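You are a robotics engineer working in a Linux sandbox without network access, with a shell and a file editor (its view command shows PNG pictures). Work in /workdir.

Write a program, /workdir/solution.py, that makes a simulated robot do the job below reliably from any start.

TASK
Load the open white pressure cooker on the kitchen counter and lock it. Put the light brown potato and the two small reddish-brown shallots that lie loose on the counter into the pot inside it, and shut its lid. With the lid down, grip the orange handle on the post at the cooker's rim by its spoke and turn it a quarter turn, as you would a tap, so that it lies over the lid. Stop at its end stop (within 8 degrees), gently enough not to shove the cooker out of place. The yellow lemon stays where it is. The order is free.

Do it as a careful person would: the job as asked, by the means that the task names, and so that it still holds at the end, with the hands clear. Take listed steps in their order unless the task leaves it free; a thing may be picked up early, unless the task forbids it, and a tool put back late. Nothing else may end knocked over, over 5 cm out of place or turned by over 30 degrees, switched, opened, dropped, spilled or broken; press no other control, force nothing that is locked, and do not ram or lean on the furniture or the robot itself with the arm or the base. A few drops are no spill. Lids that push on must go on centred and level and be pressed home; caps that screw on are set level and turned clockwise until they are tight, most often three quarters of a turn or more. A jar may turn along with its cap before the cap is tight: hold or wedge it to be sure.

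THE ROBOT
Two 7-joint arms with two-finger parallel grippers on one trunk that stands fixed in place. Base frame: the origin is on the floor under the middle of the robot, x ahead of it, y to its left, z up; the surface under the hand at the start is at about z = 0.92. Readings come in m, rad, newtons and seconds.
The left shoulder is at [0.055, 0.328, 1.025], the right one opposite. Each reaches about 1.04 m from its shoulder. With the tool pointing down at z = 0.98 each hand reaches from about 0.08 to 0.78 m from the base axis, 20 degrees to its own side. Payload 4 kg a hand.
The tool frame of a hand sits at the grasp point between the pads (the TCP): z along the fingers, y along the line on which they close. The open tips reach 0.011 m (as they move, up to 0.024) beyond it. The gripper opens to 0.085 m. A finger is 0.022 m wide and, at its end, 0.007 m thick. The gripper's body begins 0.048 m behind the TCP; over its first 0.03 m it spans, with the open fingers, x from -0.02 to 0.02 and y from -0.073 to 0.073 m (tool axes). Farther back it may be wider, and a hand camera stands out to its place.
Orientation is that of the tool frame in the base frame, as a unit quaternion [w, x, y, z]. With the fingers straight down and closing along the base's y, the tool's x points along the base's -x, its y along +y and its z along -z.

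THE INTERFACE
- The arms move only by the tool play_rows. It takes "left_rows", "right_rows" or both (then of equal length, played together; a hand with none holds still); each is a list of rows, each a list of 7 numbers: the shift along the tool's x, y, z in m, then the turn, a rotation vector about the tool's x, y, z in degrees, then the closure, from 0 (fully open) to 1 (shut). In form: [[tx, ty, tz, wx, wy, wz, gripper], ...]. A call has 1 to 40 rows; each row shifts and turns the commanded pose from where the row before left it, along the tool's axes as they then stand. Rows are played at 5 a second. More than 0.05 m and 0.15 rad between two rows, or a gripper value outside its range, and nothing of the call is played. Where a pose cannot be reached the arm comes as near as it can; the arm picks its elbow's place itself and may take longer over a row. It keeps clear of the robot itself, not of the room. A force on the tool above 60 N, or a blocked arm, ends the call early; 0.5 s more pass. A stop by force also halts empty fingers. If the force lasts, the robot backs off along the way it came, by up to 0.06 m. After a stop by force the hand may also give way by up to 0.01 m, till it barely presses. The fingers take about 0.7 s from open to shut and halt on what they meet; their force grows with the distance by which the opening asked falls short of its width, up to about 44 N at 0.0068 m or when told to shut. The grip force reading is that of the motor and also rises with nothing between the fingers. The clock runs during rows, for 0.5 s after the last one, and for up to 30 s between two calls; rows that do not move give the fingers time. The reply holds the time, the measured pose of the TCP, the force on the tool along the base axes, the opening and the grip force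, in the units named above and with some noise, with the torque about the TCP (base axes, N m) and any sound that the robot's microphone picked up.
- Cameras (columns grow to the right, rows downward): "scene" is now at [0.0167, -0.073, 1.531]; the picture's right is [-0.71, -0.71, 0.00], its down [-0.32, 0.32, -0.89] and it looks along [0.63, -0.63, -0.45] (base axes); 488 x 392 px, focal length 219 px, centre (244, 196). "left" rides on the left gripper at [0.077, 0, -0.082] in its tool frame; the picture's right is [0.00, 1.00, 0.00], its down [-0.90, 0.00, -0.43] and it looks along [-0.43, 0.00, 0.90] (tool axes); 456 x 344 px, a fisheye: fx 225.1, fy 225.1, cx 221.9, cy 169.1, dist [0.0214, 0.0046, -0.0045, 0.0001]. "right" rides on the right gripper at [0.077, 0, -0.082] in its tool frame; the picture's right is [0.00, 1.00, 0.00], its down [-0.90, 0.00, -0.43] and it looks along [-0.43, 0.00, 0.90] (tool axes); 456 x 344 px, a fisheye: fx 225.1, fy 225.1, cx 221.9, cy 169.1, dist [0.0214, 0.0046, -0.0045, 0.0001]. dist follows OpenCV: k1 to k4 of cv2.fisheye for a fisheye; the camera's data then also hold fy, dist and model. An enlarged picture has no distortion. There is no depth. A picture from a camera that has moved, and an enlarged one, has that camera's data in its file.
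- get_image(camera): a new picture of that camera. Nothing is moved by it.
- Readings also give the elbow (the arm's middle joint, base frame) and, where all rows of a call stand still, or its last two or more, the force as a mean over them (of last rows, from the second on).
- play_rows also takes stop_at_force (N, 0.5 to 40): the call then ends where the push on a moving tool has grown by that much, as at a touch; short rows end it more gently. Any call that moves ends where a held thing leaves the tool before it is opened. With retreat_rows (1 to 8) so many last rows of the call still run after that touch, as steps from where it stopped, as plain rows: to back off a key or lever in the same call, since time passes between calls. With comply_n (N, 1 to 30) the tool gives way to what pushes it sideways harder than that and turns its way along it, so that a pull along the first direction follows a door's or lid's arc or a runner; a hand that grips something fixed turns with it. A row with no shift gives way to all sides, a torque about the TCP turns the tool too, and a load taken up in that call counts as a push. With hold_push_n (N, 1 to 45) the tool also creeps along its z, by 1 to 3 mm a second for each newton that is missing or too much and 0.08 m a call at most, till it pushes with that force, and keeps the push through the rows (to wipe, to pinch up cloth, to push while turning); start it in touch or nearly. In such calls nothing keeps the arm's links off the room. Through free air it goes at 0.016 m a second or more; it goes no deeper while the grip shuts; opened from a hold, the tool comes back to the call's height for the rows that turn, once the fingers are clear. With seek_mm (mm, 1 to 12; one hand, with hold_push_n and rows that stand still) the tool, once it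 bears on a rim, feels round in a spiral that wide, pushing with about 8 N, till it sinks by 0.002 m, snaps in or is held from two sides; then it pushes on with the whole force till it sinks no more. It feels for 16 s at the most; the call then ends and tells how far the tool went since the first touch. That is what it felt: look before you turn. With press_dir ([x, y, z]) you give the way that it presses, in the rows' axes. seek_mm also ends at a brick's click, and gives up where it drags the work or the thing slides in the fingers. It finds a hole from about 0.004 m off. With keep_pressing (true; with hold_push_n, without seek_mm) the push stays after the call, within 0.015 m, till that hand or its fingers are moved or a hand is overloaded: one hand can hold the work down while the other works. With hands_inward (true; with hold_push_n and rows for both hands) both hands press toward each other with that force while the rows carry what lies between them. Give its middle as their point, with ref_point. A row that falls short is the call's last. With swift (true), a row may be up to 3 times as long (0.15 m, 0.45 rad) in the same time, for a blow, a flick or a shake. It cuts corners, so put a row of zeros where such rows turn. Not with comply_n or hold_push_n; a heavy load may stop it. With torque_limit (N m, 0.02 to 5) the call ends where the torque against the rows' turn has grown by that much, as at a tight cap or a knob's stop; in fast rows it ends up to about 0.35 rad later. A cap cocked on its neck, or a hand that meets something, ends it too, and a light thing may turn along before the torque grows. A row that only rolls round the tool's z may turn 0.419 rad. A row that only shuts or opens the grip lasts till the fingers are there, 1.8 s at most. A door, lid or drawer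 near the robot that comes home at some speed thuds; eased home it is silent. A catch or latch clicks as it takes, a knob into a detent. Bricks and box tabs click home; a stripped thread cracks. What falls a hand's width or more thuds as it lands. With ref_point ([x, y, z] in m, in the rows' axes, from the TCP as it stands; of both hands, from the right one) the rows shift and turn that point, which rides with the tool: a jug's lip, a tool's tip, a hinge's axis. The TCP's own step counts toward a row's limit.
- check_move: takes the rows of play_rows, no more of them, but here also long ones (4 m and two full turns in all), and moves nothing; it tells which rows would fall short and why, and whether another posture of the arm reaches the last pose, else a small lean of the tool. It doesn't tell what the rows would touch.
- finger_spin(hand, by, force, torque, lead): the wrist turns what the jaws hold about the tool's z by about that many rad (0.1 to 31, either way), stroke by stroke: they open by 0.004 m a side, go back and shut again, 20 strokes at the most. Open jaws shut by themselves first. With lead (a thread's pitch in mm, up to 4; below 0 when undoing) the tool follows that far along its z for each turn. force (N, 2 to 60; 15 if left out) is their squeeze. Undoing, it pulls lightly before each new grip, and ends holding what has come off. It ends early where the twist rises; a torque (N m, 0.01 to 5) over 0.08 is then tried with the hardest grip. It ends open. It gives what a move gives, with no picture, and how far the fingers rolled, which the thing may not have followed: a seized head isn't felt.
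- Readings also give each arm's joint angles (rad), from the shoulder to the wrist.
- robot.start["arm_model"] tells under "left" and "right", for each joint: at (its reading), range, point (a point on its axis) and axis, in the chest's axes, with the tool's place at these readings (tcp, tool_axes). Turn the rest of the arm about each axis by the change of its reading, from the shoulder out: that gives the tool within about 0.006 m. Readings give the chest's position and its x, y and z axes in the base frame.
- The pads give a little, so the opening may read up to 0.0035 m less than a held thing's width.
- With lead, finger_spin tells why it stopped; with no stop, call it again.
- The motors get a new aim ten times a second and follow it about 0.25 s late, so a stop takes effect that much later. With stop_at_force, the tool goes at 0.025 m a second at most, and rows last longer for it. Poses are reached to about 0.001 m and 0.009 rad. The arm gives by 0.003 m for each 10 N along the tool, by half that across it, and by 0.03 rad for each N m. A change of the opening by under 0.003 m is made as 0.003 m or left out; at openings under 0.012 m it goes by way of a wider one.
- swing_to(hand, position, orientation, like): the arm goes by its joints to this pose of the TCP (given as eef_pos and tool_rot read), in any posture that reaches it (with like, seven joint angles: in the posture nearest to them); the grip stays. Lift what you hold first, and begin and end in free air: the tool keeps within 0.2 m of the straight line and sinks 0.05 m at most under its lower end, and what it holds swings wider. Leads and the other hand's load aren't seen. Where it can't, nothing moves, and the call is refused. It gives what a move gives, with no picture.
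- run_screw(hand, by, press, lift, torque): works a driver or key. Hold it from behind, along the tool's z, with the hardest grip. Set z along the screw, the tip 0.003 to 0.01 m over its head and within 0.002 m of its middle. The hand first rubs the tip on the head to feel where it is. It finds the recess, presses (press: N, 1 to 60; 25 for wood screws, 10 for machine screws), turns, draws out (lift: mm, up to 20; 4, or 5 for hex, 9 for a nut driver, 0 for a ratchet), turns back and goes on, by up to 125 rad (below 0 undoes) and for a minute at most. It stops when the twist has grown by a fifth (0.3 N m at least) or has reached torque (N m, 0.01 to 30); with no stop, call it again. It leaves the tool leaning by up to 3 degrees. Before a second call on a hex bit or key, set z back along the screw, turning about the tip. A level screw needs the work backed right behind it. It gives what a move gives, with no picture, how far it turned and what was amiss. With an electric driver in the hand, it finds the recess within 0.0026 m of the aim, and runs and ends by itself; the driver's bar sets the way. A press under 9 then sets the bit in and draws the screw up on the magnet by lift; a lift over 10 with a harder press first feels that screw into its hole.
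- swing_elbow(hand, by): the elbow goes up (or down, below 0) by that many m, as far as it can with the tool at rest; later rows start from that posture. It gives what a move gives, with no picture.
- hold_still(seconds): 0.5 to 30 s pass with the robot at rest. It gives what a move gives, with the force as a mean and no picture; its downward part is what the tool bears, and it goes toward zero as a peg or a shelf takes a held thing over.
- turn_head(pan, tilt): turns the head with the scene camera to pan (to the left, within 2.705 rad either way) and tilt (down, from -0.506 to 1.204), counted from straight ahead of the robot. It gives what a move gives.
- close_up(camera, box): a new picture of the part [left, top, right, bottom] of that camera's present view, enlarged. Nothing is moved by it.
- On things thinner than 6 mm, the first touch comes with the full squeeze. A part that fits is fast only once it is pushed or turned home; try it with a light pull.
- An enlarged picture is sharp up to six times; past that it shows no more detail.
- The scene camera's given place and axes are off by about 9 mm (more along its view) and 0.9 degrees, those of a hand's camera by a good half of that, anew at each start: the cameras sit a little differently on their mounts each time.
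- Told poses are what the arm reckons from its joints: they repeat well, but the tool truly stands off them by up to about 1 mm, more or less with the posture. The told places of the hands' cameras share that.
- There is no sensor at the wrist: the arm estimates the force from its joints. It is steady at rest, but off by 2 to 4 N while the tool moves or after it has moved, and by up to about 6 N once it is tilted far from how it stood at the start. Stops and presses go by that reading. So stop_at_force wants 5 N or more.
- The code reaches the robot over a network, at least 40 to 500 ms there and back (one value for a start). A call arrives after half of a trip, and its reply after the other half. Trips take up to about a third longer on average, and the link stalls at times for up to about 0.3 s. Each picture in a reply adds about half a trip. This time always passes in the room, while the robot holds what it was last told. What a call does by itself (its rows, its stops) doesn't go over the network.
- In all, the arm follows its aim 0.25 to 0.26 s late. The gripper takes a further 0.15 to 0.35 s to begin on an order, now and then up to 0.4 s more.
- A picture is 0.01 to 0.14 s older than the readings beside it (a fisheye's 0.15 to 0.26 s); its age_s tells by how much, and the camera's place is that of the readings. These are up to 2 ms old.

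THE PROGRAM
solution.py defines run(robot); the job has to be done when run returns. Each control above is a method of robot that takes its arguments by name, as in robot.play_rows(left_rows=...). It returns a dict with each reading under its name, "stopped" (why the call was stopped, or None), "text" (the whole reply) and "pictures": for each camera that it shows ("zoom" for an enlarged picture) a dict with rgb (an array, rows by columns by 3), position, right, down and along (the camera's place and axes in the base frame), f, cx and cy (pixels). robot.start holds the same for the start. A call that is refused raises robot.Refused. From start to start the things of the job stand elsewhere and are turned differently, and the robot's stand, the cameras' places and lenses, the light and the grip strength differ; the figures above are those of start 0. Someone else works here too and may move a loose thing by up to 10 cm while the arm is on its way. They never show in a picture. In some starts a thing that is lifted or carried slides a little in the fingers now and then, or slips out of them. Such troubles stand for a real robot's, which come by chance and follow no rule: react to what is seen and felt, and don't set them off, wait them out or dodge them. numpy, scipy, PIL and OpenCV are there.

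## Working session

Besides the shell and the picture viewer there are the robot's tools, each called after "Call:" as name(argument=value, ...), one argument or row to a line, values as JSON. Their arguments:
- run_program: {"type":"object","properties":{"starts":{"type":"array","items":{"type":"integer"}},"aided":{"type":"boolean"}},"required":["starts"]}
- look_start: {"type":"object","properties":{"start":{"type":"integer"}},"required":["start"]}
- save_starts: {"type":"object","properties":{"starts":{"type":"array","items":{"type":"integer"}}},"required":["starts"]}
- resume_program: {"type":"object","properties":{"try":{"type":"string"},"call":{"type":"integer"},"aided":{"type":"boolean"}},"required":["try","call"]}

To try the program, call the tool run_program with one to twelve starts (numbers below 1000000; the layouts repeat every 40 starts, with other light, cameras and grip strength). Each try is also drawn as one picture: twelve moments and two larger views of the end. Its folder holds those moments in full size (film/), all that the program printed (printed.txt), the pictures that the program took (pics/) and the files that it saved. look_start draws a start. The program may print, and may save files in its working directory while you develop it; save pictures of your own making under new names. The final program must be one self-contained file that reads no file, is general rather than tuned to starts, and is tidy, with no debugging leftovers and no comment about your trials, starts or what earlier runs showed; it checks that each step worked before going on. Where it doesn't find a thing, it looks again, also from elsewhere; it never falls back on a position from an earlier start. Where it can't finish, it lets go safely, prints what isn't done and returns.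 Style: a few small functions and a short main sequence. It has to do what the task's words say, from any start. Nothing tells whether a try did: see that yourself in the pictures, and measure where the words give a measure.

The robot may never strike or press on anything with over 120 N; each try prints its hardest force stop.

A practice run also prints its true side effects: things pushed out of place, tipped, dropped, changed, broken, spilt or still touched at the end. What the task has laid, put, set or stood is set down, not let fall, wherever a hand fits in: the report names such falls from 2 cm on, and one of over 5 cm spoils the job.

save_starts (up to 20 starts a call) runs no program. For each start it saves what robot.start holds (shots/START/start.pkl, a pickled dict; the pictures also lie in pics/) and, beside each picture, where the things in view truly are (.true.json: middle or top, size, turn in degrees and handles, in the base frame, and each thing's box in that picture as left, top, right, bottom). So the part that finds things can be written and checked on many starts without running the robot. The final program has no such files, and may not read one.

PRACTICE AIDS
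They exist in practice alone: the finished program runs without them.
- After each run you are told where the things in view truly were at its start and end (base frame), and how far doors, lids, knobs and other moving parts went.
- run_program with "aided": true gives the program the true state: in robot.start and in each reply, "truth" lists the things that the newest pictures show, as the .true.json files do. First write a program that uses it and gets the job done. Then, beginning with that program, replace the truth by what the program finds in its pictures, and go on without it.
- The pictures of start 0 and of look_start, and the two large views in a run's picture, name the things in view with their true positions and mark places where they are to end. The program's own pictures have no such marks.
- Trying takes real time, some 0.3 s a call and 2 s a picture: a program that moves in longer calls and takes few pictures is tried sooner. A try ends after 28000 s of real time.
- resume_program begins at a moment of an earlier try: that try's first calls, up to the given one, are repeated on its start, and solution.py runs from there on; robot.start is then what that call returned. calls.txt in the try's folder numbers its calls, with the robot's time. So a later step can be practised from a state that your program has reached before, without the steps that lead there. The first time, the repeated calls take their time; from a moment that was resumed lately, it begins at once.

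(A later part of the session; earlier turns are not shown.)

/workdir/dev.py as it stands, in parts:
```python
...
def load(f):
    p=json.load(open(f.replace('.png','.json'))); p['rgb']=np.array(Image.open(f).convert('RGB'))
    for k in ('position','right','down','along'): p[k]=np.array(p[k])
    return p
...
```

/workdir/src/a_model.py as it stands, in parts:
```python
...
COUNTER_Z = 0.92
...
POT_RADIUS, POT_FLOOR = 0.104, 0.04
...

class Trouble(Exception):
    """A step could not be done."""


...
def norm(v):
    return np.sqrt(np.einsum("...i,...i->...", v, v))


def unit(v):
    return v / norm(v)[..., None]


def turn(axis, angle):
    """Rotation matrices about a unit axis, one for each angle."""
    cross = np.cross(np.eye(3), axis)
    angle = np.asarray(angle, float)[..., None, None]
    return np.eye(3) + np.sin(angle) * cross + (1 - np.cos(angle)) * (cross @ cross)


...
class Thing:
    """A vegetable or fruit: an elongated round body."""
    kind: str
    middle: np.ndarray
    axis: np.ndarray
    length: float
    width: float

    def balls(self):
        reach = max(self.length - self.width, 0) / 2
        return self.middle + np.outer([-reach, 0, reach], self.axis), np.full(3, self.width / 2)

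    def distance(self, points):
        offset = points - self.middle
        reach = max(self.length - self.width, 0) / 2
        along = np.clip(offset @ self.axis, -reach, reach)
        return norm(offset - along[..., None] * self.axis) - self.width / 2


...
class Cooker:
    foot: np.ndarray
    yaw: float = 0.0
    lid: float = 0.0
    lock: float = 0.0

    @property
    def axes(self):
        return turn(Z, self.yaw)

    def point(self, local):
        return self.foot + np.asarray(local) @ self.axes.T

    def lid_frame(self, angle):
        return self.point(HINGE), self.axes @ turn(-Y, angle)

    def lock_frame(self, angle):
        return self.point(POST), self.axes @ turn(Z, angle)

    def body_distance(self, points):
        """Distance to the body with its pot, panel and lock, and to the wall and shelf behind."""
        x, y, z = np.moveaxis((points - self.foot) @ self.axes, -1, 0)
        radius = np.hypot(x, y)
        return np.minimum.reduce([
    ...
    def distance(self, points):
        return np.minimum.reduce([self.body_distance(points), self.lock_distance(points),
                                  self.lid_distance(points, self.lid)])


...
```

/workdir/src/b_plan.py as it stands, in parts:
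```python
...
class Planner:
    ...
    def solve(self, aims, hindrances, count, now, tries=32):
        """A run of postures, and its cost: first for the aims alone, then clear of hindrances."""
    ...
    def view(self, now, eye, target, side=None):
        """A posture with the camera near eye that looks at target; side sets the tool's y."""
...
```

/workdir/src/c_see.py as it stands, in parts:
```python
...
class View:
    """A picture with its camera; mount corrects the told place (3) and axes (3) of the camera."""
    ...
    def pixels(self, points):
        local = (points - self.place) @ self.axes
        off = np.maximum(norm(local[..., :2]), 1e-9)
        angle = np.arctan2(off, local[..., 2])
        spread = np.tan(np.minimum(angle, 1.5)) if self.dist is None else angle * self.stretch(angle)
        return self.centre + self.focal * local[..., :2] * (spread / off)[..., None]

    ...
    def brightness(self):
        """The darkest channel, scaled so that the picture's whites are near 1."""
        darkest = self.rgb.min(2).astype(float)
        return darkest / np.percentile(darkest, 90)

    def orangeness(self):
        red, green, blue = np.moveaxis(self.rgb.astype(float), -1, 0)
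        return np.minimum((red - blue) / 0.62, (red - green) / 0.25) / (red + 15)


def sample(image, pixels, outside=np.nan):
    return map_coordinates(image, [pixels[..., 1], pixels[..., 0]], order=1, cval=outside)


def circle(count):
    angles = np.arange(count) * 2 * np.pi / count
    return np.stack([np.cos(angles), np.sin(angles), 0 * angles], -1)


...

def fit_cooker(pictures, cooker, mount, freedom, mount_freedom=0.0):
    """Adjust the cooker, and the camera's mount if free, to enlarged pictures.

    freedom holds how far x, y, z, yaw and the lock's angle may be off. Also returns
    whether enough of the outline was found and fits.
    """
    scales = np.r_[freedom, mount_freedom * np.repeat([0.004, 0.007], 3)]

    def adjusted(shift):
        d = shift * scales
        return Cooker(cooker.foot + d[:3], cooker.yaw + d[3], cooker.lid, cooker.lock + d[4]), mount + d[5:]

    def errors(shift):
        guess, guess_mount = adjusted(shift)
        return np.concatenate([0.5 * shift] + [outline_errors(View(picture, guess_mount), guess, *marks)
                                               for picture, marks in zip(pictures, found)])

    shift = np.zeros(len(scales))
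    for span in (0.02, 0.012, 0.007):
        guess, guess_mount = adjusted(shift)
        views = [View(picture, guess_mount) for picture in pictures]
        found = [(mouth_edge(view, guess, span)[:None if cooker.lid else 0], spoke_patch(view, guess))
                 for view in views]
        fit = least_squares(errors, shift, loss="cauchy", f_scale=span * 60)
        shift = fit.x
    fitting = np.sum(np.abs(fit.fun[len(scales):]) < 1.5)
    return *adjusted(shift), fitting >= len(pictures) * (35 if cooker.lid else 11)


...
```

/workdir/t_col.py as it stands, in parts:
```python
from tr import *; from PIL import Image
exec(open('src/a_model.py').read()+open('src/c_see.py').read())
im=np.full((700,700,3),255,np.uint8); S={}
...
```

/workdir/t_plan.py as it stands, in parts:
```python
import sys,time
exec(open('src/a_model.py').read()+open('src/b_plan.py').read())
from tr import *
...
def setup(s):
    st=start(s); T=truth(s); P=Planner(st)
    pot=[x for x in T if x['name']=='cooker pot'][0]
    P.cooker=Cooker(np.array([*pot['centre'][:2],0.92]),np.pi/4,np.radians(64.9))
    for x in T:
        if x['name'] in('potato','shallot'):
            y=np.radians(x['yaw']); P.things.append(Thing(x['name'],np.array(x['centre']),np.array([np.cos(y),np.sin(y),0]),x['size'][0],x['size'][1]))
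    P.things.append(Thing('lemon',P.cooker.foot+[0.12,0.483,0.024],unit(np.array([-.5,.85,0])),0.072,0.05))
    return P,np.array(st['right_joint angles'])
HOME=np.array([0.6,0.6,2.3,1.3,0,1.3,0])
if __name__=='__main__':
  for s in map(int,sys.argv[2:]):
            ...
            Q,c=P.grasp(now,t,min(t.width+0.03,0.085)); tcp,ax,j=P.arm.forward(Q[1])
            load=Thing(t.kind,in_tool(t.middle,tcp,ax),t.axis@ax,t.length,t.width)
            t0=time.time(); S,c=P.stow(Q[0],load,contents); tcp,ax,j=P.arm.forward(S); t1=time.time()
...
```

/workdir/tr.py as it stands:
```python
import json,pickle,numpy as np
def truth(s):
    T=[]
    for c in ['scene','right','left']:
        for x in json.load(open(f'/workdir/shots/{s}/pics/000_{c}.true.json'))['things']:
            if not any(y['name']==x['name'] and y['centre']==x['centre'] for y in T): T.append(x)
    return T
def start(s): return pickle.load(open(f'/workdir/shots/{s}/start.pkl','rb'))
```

View /workdir/view/m.png

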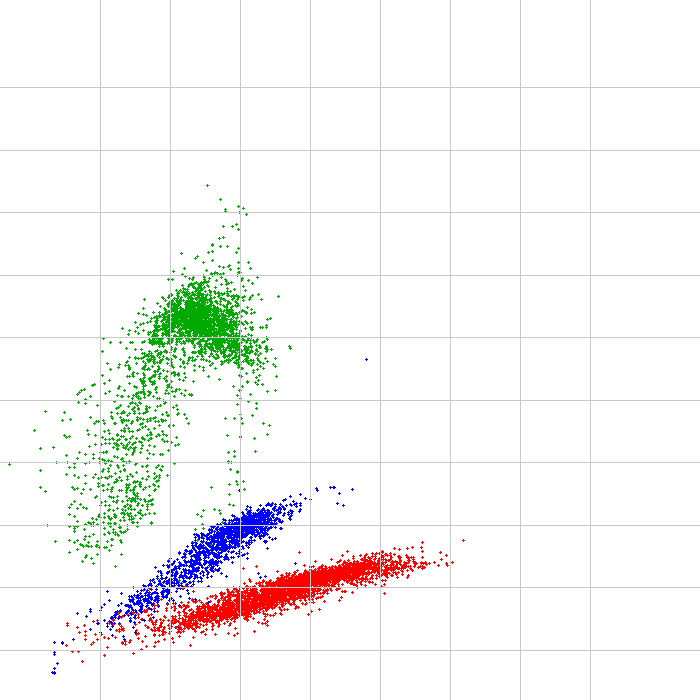

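```bash
cd /workdir; python3 - <<'E'
s=open('src/a_model.py').read()
s=s.replace('''

class Trouble''','''
# Length and width (m) and the range of hue (degrees, see View.hue) of what lies about.
KINDS = {"shallot": (0.058, 0.031, 20, 55), "potato": (0.078, 0.052, 55, 77),
         "lemon": (0.072, 0.05, 77, 105)}
WANTED = ["shallot", "shallot", "potato"]


class Trouble''',1)
s=s.replace('''    length: float
    width: float

    def balls''','''
    @property
    def length(self):
        return KINDS[self.kind][0]

    @property
    def width(self):
        return KINDS[self.kind][1]

    def balls''').replace("max(self.length - self.width, 0) / 2","(self.length - self.width) / 2")
open('src/a_model.py','w').write(s)
s=open('src/c_see.py').read()
s=s.replace('''    def orangeness(self):''','''    def hue(self):
        """Hue (0 red, 90 yellow) and strength of colour, relative to the picture's pale parts."""
        rgb = self.rgb + 8.0
        darkest = rgb.min(2)
        low, high = np.percentile(darkest, [75, 95])
        logs = np.log(rgb / np.median(rgb[(darkest >= low) & (darkest <= high)], 0))
        red, yellow = logs[..., 0] - logs[..., 1], logs[..., 1] - logs[..., 2]
        return np.degrees(np.arctan2(yellow, red)), np.hypot(red, yellow) * (rgb[..., 0] > 45)

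    def orangeness(self):''')
open('src/c_see.py','w').write(s)
E
cat > src/d_things.py <<'E'


def outlines(view, kind, places, height):
    """Outline points, relative to the middle, of a thing at each place (x, y, yaw)."""
    length, width = KINDS[kind][:2]
    middles = np.c_[places[:, :2], np.full(len(places), height)]
    axes = turn(Z, places[:, 2]) * [length / 2, width / 2, 0.46 * width]
    sight = unit(np.linalg.solve(axes, (middles - view.place)[..., None])[..., 0])
    across = unit(np.cross(sight, [0.99, 0.1, 0.0]))
    basis = np.stack([across, np.cross(sight, across), sight], 1)
    return middles[:, None], circle(24) @ basis @ np.swapaxes(axes, -1, -2)


def outline_scores(view, likeness, kind, places, height):
    """How much more the colour shows inside the outline than just outside, at each place."""
    middles, outline = outlines(view, kind, places, height)
    weights = {0.4: 0.2, 0.75: 0.4, 0.92: 0.4, 1.08: -0.35, 1.2: -0.35, 1.45: -0.3}
    return sum(weight * sample(likeness, view.pixels(middles + scale * outline), 0).mean(1)
               for scale, weight in weights.items())


def find_things(view, level, region):
    """Things that lie at a level; region tells which points (n, 3) may be their middles."""
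    hue, strength = view.hue()
    pale = ((strength < 0.15) & (view.brightness() > 0.4)).astype(float)
    grid = np.mgrid[-0.1:1.3:0.007, -1.1:0.6:0.007].reshape(2, -1).T
    nudges = np.mgrid[-2:3, -2:3, -2:3].reshape(3, -1).T * [0.003, 0.003, 0.15]
    found = []
    for kind, (length, width, low, high) in KINDS.items():
        height = level + 0.46 * width
        likeness = np.clip((strength - 0.1) / 0.1, 0, 1) * (hue > low) * (hue < high)
        likeness = cv2.morphologyEx(likeness, cv2.MORPH_CLOSE, np.ones((3, 3)))
        middles = np.c_[grid, np.full(len(grid), height)]
        middles = middles[sample(cv2.blur(likeness, (7, 7)), view.pixels(middles), 0) > 0.4]
        middles = middles[region(middles)]
        places = np.c_[np.repeat(middles[:, :2], 6, 0), np.tile(np.arange(6) * np.pi / 6, len(middles))]
        scores = outline_scores(view, likeness, kind, places, height)
        while len(places) and scores.max() > 0.35:
            best = places[scores.argmax()]
            for scale in (1, 0.5, 0.25):
                near = best + scale * nudges
                near_scores = outline_scores(view, likeness, kind, near, height)
                best = near[near_scores.argmax()]
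            thing = Thing(kind, np.r_[best[:2], height], turn(Z, best[2]) @ X)
            middle, outline = outlines(view, kind, best[None], height)
            on_counter = sample(pale, view.pixels(middle + 1.5 * outline), 0).mean() > 0.3
            if near_scores.max() > 0.5 and (on_counter or level > COUNTER_Z):
                found.append((near_scores.max(), thing))
            apart = thing.distance(np.c_[places[:, :2], np.full(len(places), height)]) > 0.4 * width
            places, scores = places[apart], scores[apart]
    return [thing for score, thing in sorted(found, key=lambda pair: -pair[0])]


def things_on_counter(view, cooker):
    def region(middles):
        sight = middles[:, None] + np.linspace(0, 1, 30)[:, None] * (view.place - middles)[:, None]
        steep = unit(view.place - middles)[:, 2] > 0.4
        return steep & (norm(middles[:, :2] - cooker.foot[:2]) > 0.16) & (cooker.distance(sight).min(1) > 0)

    return find_things(view, COUNTER_Z, region)


def things_in_pot(view, cooker):
    return find_things(view, COUNTER_Z + POT_FLOOR,
                       lambda middles: norm(middles[:, :2] - cooker.foot[:2]) < POT_RADIUS)
E
cat > t_things.py <<'E'
from tr import *; import dev,glob,time
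src=open('src/a_model.py').read()+open('src/c_see.py').read()+open('src/d_things.py').read()
exec(src.replace("return [thing for score, thing in sorted","[setattr(t,'score',s) for s,t in found]\n    return [thing for score, thing in sorted"))
M={0:[0.0014,0.0023,-0.0025,0.0034,0.0046,-0.0002],2:[-0.002,-0.0009,0.006,-0.0063,-0.006,-0.0057],31:[0.0006,-0.0002,0.0057,-0.007,-0.0024,0.0087],8:[0.0061,0.0006,0.0095,-0.0041,-0.002,0.0076],7:[-0.0045,0.0009,-0.0036,-0.0008,0.006,-0.0103]}
def test(s,pic,m,verbose):
    T=truth(s); pot=[x for x in T if x['name']=='cooker pot'][0]; C=Cooker(np.array([*pot['centre'][:2],0.92]),np.pi/4,np.radians(64.9))
    T=[x for x in T if x['name'] in('potato','shallot')]+[dict(name='lemon',centre=C.foot+[0.12,0.483,0.024],yaw=127)]
    t0=time.time(); F=things_on_counter(View(pic,np.array(m)),C); out=[]
    for f in F:
        t=min([x for x in T if x['name']==f.kind],key=lambda x:norm(x['centre']-f.middle)); e=(f.middle-t['centre'])[:2]*1000
        ye=(np.degrees(np.arctan2(f.axis[1],f.axis[0]))-t['yaw']+90)%180-90
        if verbose or norm(e)>20: out.append('%s %.2f (%.0f %.0f %.0f)'%(f.kind[:3],f.score,*e,ye))
    if out: print(s,'%.1fs'%(time.time()-t0),' | '.join(out))
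    return len(F)
if __name__=='__main__':
    for s,r in [(0,'008'),(2,'008'),(31,'009'),(8,'009'),(7,'009')]:
        for f in sorted(glob.glob(f'runs/{r}_start{s}/pics/*right.png'))[-2:]: test(s,dev.load(f),M[s],1)
    print([test(s,start(s)['pictures']['right'],np.zeros(6),0) for s in range(40)])
    print([test(s,start(s)['pictures']['scene'],np.zeros(6),0) for s in range(0,40,4)])
E
sed -i "s/,x\['size'\]\[0\],x\['size'\]\[1\]))/))/; s/,0.072,0.05))/))/; s/,t.length,t.width)/)/g" t_plan.py; python3 t_things.py
```

```text
0 1.4s sha 0.90 (3 0 -6) | lem 0.89 (2 4 -1) | pot 0.86 (-2 0 -5) | sha 0.80 (0 1 2)
0 1.0s pot 0.96 (2 3 -8) | lem 0.90 (4 1 2) | sha 0.86 (0 1 4)
2 1.4s sha 0.95 (2 -2 -3) | pot 0.93 (-5 -2 -13) | sha 0.90 (-2 -2 -8) | lem 0.86 (3 -1 10)
2 1.1s sha 0.97 (-1 -1 -2) | pot 0.93 (-3 -2 -10) | lem 0.88 (3 -2 6) | sha 0.84 (5 1 3)
31 1.5s pot 0.90 (-8 -2 -4) | sha 0.89 (1 -2 -7) | sha 0.88 (-2 0 0) | lem 0.85 (0 -0 -1)
31 1.0s pot 0.94 (-4 3 -17) | lem 0.89 (-1 2 -3) | sha 0.88 (-0 2 -6) | sha 0.88 (0 1 -2)
8 1.2s sha 0.93 (-2 -1 -6) | lem 0.91 (1 0 6) | pot 0.80 (-6 -5 -4) | sha 0.71 (-4 -0 6) | sha 0.56 (13 255 45)
8 0.9s pot 0.94 (-2 -1 -4) | lem 0.94 (1 1 2) | sha 0.90 (1 1 2) | sha 0.89 (-2 1 -1) | sha 0.51 (47 269 -64)
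7 1.4s lem 0.90 (1 1 8) | sha 0.87 (1 -0 -4) | pot 0.85 (-11 -1 -7) | sha 0.71 (-1 -1 4)
7 1.1s pot 0.94 (-4 2 -7) | lem 0.89 (2 1 6) | sha 0.89 (1 2 5) | sha 0.89 (0 1 4) | sha 0.56 (38 78 -13)
15 0.8s pot 0.79 (-23 0 -10)
18 1.0s pot 0.79 (-24 -1 4)
19 0.8s lem 0.87 (21 15 -7)
21 1.0s lem 0.90 (21 12 -5) | pot 0.65 (25 4 -17)
30 1.5s sha 0.64 (-20 -5 -47)
37 1.0s pot 0.73 (-29 -1 -4)
[3, 4, 3, 4, 3, 2, 3, 3, 4, 4, 2, 3, 4, 4, 3, 4, 3, 2, 3, 3, 3, 3, 1, 3, 2, 3, 3, 4, 3, 2, 3, 4, 3, 4, 2, 3, 4, 3, 4, 3]
8 1.3s lem 0.90 (11 18 -3) | sha 0.67 (6 20 6)
12 1.4s lem 0.90 (20 17 -11) | pot 0.90 (18 18 -6) | sha 0.76 (17 21 -3) | pot 0.52 (474 297 -23)
16 1.4s lem 0.87 (30 -2 -13) | sha 0.72 (21 -3 -2) | sha 0.70 (22 1 -4)
20 1.2s lem 0.92 (-23 3 2) | pot 0.79 (-25 7 -4) | sha 0.60 (-24 8 6)
28 2.5s lem 0.84 (21 -3 -5)
32 2.0s sha 0.56 (-50 -220 -46)
36 1.5s lem 0.89 (20 -6 4) | pot 0.77 (17 -12 1)
[4, 4, 4, 5, 4, 4, 4, 4, 5, 4]
```

```bash
cd /workdir; ls; cat mk.sh; wc -l src/*
```

```text
dev.py
fit0.py
fit1.py
fit2.py
k0.npy
kin.py
main.py
mk.sh
mont.py
pics
runs
shots
solution.py
src
start0
t_col.py
t_plan.py
t_route.py
t_things.py
tr.py
view
cd /workdir; cat src/a_model.py src/b_plan.py src/c_see.py $(ls src/d_*.py 2>/dev/null) src/e_move.py src/f_job.py $1 > solution.py
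  227 src/a_model.py
  182 src/b_plan.py
  171 src/c_see.py
   65 src/d_things.py
   93 src/e_move.py
   26 src/f_job.py
   14 src/z_collect.py
  778 total
```

```bash
cd /workdir; cat src/a_model.py src/b_plan.py
```

```text
"""Load the pressure cooker with the potato and the shallots, shut its lid and lock it.

The right arm does the work and its hand camera does the seeing. Postures and routes are
optimised against a simple distance model of the hand, the arm, the cooker and the counter.
"""
from dataclasses import dataclass

import cv2
import numpy as np
from scipy.ndimage import map_coordinates
from scipy.optimize import least_squares
from scipy.spatial.transform import Rotation

X, Y, Z = np.eye(3)
COUNTER_Z = 0.92
TRUNK_RADIUS = 0.1
FULL_OPENING = 0.085
CAMERA_PLACE = np.array([0.077, 0.0, -0.082])
CAMERA_AIM = np.array([-0.21, 0.0, 0.978])  # line of sight that passes above the fingers

# The cooker in its own frame: origin on the counter under the pot, x to the control panel,
# y to the lock. The lid's frame has its origin on the hinge and matches it when shut.
MOUTH_RADIUS, MOUTH_HEIGHT = 0.126, 0.214
POT_RADIUS, POT_FLOOR = 0.104, 0.04
HINGE = np.array([-0.165, 0.0, 0.228])
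LID_MIDDLE, LID_RADIUS = np.array([0.165, 0.0, 0.0]), 0.157
LID_BAR, BAR_WIDTH = np.array([0.265, 0.0, 0.0775]), 0.017
POST = np.array([0.0, 0.172, 0.272])
SPOKE_MIDDLE, SPOKE_HALF = np.array([-0.029, 0.0, 0.0]), np.array([0.039, 0.010, 0.0072])
SPOKE_HOLD = np.array([-0.036, 0.0, 0.0])

# Length and width (m) and the range of hue (degrees, see View.hue) of what lies about.
KINDS = {"shallot": (0.058, 0.031, 20, 55), "potato": (0.078, 0.052, 55, 77),
         "lemon": (0.072, 0.05, 77, 105)}
WANTED = ["shallot", "shallot", "potato"]


class Trouble(Exception):
    """A step could not be done."""


# ---------------------------------------------------------------- geometry

def norm(v):
    return np.sqrt(np.einsum("...i,...i->...", v, v))


def unit(v):
    return v / norm(v)[..., None]


def turn(axis, angle):
    """Rotation matrices about a unit axis, one for each angle."""
    cross = np.cross(np.eye(3), axis)
    angle = np.asarray(angle, float)[..., None, None]
    return np.eye(3) + np.sin(angle) * cross + (1 - np.cos(angle)) * (cross @ cross)


def box_distance(*offsets_and_halves):
    """Signed distance to a box, given (offset from its middle, half size) for each axis."""
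    beyond = [np.abs(offset) - half for offset, half in offsets_and_halves]
    outside = np.sqrt(sum(np.maximum(b, 0) ** 2 for b in beyond))
    return outside + np.minimum(np.maximum.reduce(beyond), 0)


def shortfall(value, wanted):
    return np.maximum(wanted - value, 0)


@dataclass
class Thing:
    """A vegetable or fruit: an elongated round body."""
    kind: str
    middle: np.ndarray
    axis: np.ndarray

    @property
    def length(self):
        return KINDS[self.kind][0]

    @property
    def width(self):
        return KINDS[self.kind][1]

    def balls(self):
        reach = (self.length - self.width) / 2
        return self.middle + np.outer([-reach, 0, reach], self.axis), np.full(3, self.width / 2)

    def distance(self, points):
        offset = points - self.middle
        reach = (self.length - self.width) / 2
        along = np.clip(offset @ self.axis, -reach, reach)
        return norm(offset - along[..., None] * self.axis) - self.width / 2


@dataclass
class Cooker:
    foot: np.ndarray
    yaw: float = 0.0
    lid: float = 0.0
    lock: float = 0.0

    @property
    def axes(self):
        return turn(Z, self.yaw)

    def point(self, local):
        return self.foot + np.asarray(local) @ self.axes.T

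    def lid_frame(self, angle):
        return self.point(HINGE), self.axes @ turn(-Y, angle)

    def lock_frame(self, angle):
        return self.point(POST), self.axes @ turn(Z, angle)

    def body_distance(self, points):
        """Distance to the body with its pot, panel and lock, and to the wall and shelf behind."""
        x, y, z = np.moveaxis((points - self.foot) @ self.axes, -1, 0)
        radius = np.hypot(x, y)
        return np.minimum.reduce([
            box_distance((radius - (0.16 + POT_RADIUS) / 2, (0.16 - POT_RADIUS) / 2), (z, 0.207)),
            box_distance((radius - 0.142, 0.016), (z, MOUTH_HEIGHT)),
            box_distance((x - 0.16, 0.016), (y, 0.045), (z - 0.12, 0.07)),
            box_distance((x - 0.18, 0.018), (y, 0.018), (z - 0.125, 0.018)),
            box_distance((x, 0.025), (np.abs(y) - 0.168, 0.022), (z - 0.19, 0.025)),
            box_distance((x + 0.8, 0.5), (y, 0.45), (z - 0.92, 0.5)),
            x + 0.45])

    def lock_distance(self, points):
        post, axes = self.lock_frame(self.lock)
        x, y, z = np.moveaxis((points - post) @ axes - SPOKE_MIDDLE, -1, 0)
        return box_distance((x, SPOKE_HALF[0]), (y, SPOKE_HALF[1]), (z + 0.03, SPOKE_HALF[2] + 0.03))

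    def lid_distance(self, points, angle, with_handle=True):
        hinge, axes = self.lid_frame(angle)
        x, y, z = np.moveaxis((points - hinge) @ axes, -1, 0)
        distance = box_distance((np.hypot(x - LID_MIDDLE[0], y), LID_RADIUS), (z - 0.013, 0.026))
        if with_handle:
            handle = box_distance((x - LID_BAR[0], 0.01), (y, 0.055), (z - 0.06, 0.028))
            distance = np.minimum(distance, handle)
        return distance

    def distance(self, points):
        return np.minimum.reduce([self.body_distance(points), self.lock_distance(points),
                                  self.lid_distance(points, self.lid)])


# ---------------------------------------------------------------- arm model and planning

def tip_reach(opening):
    """How far the fingertips stand beyond the TCP."""
    return 0.024 - 0.013 * (opening / FULL_OPENING) ** 2.2


def hand_balls(opening):
    """Balls (tool frame) that cover the hand; the first four are the fingertips' corners."""
    half, tip = opening / 2, tip_reach(opening)
    paired = [(0.007, half + 0.004, tip - 0.004, 0.004), (-0.007, half + 0.004, tip - 0.004, 0.004),
              (0, half + 0.006, tip - 0.024, 0.011), (0, half + 0.018, tip - 0.054, 0.018),
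              (0, 0.052, -0.08, 0.022), (0.058, 0.028, -0.153, 0.021)]
    single = [(0, 0, -0.08, 0.032), (0.082, 0, -0.1, 0.02), (-0.038, 0, -0.103, 0.022),
              (0, 0, -0.12, 0.04), (0, 0, -0.16, 0.04), (0, 0, -0.2, 0.042), (0, 0, -0.25, 0.046)]
    balls = np.array([(x, side * y, z, r) for x, y, z, r in paired for side in (1, -1)] + single)
    return balls[:, :3], balls[:, 3]


def minimise(terms, guesses, steps=40):
    """Levenberg-Marquardt on many guesses at once; returns them and their costs, best first."""
    shape, size = guesses.shape[1:], guesses[0].size
    values = guesses.reshape(-1, size).copy()

    def residuals(batch):
        parts = terms(batch.reshape(-1, *shape))
        return np.hstack([part.reshape(len(batch), -1) for part in parts])

    errors, damping = residuals(values), np.ones(len(values))
    for step in range(steps):
        nudged = (values[:, None] + 1e-4 * np.eye(size)).reshape(-1, size)
        slopes = (residuals(nudged).reshape(len(values), size, -1) - errors[:, None]) / 1e-4
        normal = slopes @ slopes.transpose(0, 2, 1) + damping[:, None, None] * np.eye(size)
        change = np.linalg.solve(normal, slopes @ errors[..., None])[..., 0]
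        trial = values - change / np.maximum(np.abs(change).max(1, keepdims=True) / 0.5, 1)
        trial_errors = residuals(trial)
        better = norm(trial_errors) < norm(errors)
        values[better], errors[better] = trial[better], trial_errors[better]
        damping *= np.where(better, 0.4, 5.0)
        keep = np.argsort(norm(errors))[:max(4, len(values) // 2) if step % 15 == 14 else None]
        values, errors, damping = values[keep], errors[keep], damping[keep]
    return values.reshape(-1, *shape), norm(errors) ** 2


class ArmModel:
    """Kinematics of the right arm, for arrays of postures."""

    def __init__(self, start):
        model, chest = start["arm_model"]["right"], np.array(start["chest position"])
        self.rest = np.array(model["at"])
        self.low, self.high = np.array(model["range"]).T
        self.points, self.axes = np.array(model["point"]) + chest, unit(np.array(model["axis"]))
        self.tcp = np.array(model["tcp"]) + chest
        self.tool = Rotation.from_matrix(np.array(model["tool_axes"]).T).as_matrix()

    def forward(self, postures):
        """TCP, tool axes and the shoulder, elbow and wrist points."""
        axes, shift, joints = np.eye(3), np.zeros(3), []
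        for i, point in enumerate(self.points):
            joints.append(axes @ point + shift)
            axes = axes @ turn(self.axes[i], postures[..., i] - self.rest[i])
            shift = joints[-1] - axes @ point
        return axes @ self.tcp + shift, axes @ self.tool, np.stack(joints[1::2], -2)

    def balls(self, postures, hand):
        """Centres and radii of the hand's balls followed by those of the arm."""
        tcp, axes, joints = self.forward(postures)
        mix = np.array([[.5, .5, 0], [.25, .75, 0], [0, 1, 0], [0, .75, .25], [0, .5, .5],
                        [0, .25, .75], [0, 0, 1]])
        centres = [tcp[..., None, :] + hand[0] @ np.swapaxes(axes, -1, -2), mix @ joints]
        return np.concatenate(centres, -2), np.r_[hand[1], .06, .06, .07, .06, .055, .055, .06]

    def strain(self, postures):
        """Residuals that keep a posture off the joint limits, the trunk and a straight elbow."""
        joints = self.forward(postures)[2]
        room = np.minimum(postures - self.low, self.high - postures)
        return [2 * shortfall(room, 0.45), 30 * shortfall(room, 0.15),
                8 * shortfall(postures[..., 3], 0.45),
                40 * shortfall(norm(joints[..., 1:, :2]), TRUNK_RADIUS + 0.11),
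                3 * shortfall(joints[..., 1, 2], 1.3)]


def between(postures, steps):
    """The postures (..., n, 7) with further ones set evenly into each gap."""
    count = postures.shape[-2]
    places = np.linspace(0, count - 1, (count - 1) * steps + 1)
    return shortfall(np.abs(places[:, None] - np.arange(count)), 1) @ postures


def in_tool(point, tcp, axes):
    return np.einsum("...ij,...i->...j", axes, point - tcp)


def with_load(hand, load):
    """The hand's balls together with those of a held thing (given in the tool frame)."""
    if load is None:
        return hand
    centres, radii = load.balls()
    return np.vstack([hand[0], centres]), np.r_[hand[1], radii]


class Planner:
    """Finds postures and routes that are in reach and clear of what has been seen."""

    def __init__(self, start):
        self.arm = ArmModel(start)
        self.random = np.random.default_rng(0)
        self.cooker = None
        self.things = []

    def gaps(self, postures, hand):
        """Free distance round each ball: to the trunk, the counter and all that is on it."""
        centres, radii = self.arm.balls(postures, hand)
        gaps = [norm(centres[..., :2]) - TRUNK_RADIUS, centres[..., 2] - COUNTER_Z]
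        gaps += [thing.distance(centres) for thing in self.things]
        if self.cooker is not None:
            gaps.append(self.cooker.distance(centres))
        return np.minimum.reduce(gaps) - radii

    def solve(self, aims, hindrances, count, now, tries=32):
        """A run of postures, and its cost: first for the aims alone, then clear of hindrances."""
        def free_terms(postures):
            tcp, axes, _ = self.arm.forward(postures)
            return [*aims(tcp, axes), *self.arm.strain(postures),
                    0.1 * (postures[:, 0] - now), 0.4 * np.diff(postures, axis=1)]

        def terms(postures):
            return free_terms(postures) + hindrances(postures)

        guesses = now + self.random.normal(0, 1, (tries, 7)) * [.8, .6, 1.5, .5, 1.5, 1, 2]
        guesses[0] = now
        guesses = np.clip(guesses, self.arm.low + 0.3, self.arm.high - 0.3)
        guesses = minimise(free_terms, np.repeat(guesses[:, None], count, 1), 14)[0]
        postures, costs = minimise(terms, guesses, 60)
        return postures[0], costs[0]

    def route(self, now, goal, hand):
        """Corner postures of a free way from now to the goal."""
        ends = self.gaps(np.array([now, goal]), hand)
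        wanted = np.minimum(ends.min(0), 0.06)

        def corners(vias):
            return np.concatenate([np.broadcast_to(now, vias[:, :1].shape), vias,
                                   np.broadcast_to(goal, vias[:, :1].shape)], 1)

        def terms(vias):
            path = between(corners(vias), 6)
            return [60 * shortfall(self.gaps(path, hand), wanted), *self.arm.strain(vias),
                    3 * np.diff(self.arm.forward(path)[0], axis=1), 0.3 * np.diff(path, axis=1)]

        def is_free(postures, share):
            return (self.gaps(between(postures, 24), hand) > share * wanted - 0.002).all()

        if is_free(np.array([now, goal]), 0.9):
            return np.array([now, goal])
        straight = between(np.array([now, goal]), 3)[1:3]
        for spread in (0.3, 0.7, 1.2, 1.2):
            guesses = straight + self.random.normal(0, spread, (8, 2, 7))
            for way in corners(minimise(terms, guesses, 30)[0]):
                if is_free(way, 0.55):
                    return way
        raise Trouble("no free way for the arm")

    def view(self, now, eye, target, side=None):
        """A posture with the camera near eye that looks at target; side sets the tool's y."""
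        def aims(tcp, axes):
            camera = tcp + axes @ CAMERA_PLACE
            roll = [] if side is None else [0.7 * (axes[..., 1] - side)]
            return [12 * (camera - eye), 10 * (axes @ CAMERA_AIM - unit(target - camera)), *roll]

        def hindrances(postures):
            return [60 * shortfall(self.gaps(postures, hand_balls(FULL_OPENING)), 0.06)]

        return self.solve(aims, hindrances, 1, now)[0][0]

    def grasp(self, now, thing, opening):
        """Hovering and gripping postures for a thing, with the jaws across its length."""
        hand = hand_balls(opening)
        tips = np.vstack([hand[0][:4], hand_balls(thing.width)[0][:4]])
        others = [other for other in self.things if other is not thing]

        def aims(tcp, axes):
            jaw, along = axes[:, 1, :, 1], axes[:, 1, :, 2]
            tip_heights = tcp[:, 1, 2:] + axes[:, 1, 2] @ tips.T - 0.004 - COUNTER_Z
            return [(in_tool(thing.middle, tcp[:, 1], axes[:, 1]) - 0.003 * Z) * [200, 400, 70],
                    3 * jaw @ thing.axis, 4 * jaw @ Z, 0.6 * (along + Z),
                    60 * (tcp[:, 1] - tcp[:, 0] - 0.11 * along), 10 * np.diff(axes, axis=1),
                    800 * shortfall(tip_heights, 0.003)]

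        def hindrances(postures):
            centres, radii = self.arm.balls(between(postures, 2), hand)
            return [150 * shortfall(centres[..., 6:, 2] - radii[6:] - COUNTER_Z, 0.015),
                    100 * shortfall(self.cooker.distance(centres) - radii, 0.02),
                    *[100 * shortfall(other.distance(centres) - radii, 0.008) for other in others]]

        return self.solve(aims, hindrances, 2, now, tries=48)

    def stow(self, now, load, contents):
        """Postures from above the rim down to a free place on the pot's floor.

        Small things go to the side, to leave the middle for the large one.
        """
        hand = with_load(hand_balls(load.width + 0.02), load)
        heights = [MOUTH_HEIGHT + 0.07, MOUTH_HEIGHT - 0.01, POT_FLOOR + 0.08,
                   POT_FLOOR + load.width / 2]
        aside = 0.065 if load.kind == "shallot" else 0.0

        def aims(tcp, axes):
            middle = tcp + axes @ load.middle - self.cooker.foot
            off_centre = norm(middle[..., :2])
            return [(middle[..., 2] - heights) * [30, 30, 30, 100],
                    100 * shortfall(-off_centre[:, 1:], -0.065), 25 * shortfall(off_centre[:, -1], aside),
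                    0.7 * (axes[:, -1, :, 2] + Z), 0.7 * axes[:, -1, 2] @ load.axis,
                    4 * np.diff(tcp, axis=1), 6 * np.diff(tcp[:, 2:, :2], axis=1)]

        def hindrances(postures):
            centres, radii = self.arm.balls(between(postures, 2), hand)
            return [70 * shortfall(self.cooker.distance(centres) - radii, 0.02),
                    *[60 * shortfall(thing.distance(centres[:, -2:]) - radii, 0.008)
                      for thing in contents]]

        return self.solve(aims, hindrances, 4, now, tries=24)

    def lid_sweep(self, now):
        """Postures that reach for the bar of the lid's handle, carry it down and leave it."""
        angles = self.cooker.lid * np.array([1, 1, 0.5, 0, 0])
        hinge, frames = self.cooker.lid_frame(angles)
        depth = np.array([0.07, 0.006, 0.006, 0.006, 0.07])[:, None] * Z
        hand = hand_balls(0.045)

        def aims(tcp, axes):
            grip = np.swapaxes(frames, -1, -2) @ axes
            return [200 * (in_tool(hinge + frames @ LID_BAR, tcp, axes) - depth),
                    15 * grip[..., 1, 1], 6 * np.diff(grip, axis=1),
                    0.5 * (grip[..., 2] + Z), 6 * shortfall(-np.abs(grip[..., 1, 2]), -0.8)]

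        def hindrances(postures):
            centres, radii = self.arm.balls(postures, hand)
            lid = np.stack([self.cooker.lid_distance(centres[:, i], angle, with_handle=False)
                            for i, angle in enumerate(angles)], 1)
            rest = np.minimum(self.cooker.body_distance(centres), self.cooker.lock_distance(centres))
            return [100 * shortfall(lid - radii, 0.01), 60 * shortfall(rest - radii, 0.04)]

        return self.solve(aims, hindrances, 5, now, tries=24)

    def lock_sweep(self, now):
        """Postures that come down on the spoke, turn it to its stop and leave it."""
        angles = self.cooker.lock + (np.pi / 2 - self.cooker.lock) * np.array([0, 0, 0.5, 1, 1])
        post, frames = self.cooker.lock_frame(angles)
        depth = np.array([0.07, 0.019, 0.019, 0.019, 0.07])[:, None] * Z
        hand = hand_balls(0.045)

        def aims(tcp, axes):
            grip = np.swapaxes(frames, -1, -2) @ axes
            return [200 * (in_tool(post + frames @ SPOKE_HOLD, tcp, axes) - depth),
                    15 * grip[..., 0, 1], 4 * grip[..., 2, 1], 2 * (grip[..., 2] + Z),
                    3 * np.diff(grip, axis=1)]

        def hindrances(postures):
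            return [60 * shortfall(self.gaps(postures, hand)[..., 8:], 0.02)]

        return self.solve(aims, hindrances, 5, now, tries=24)
```

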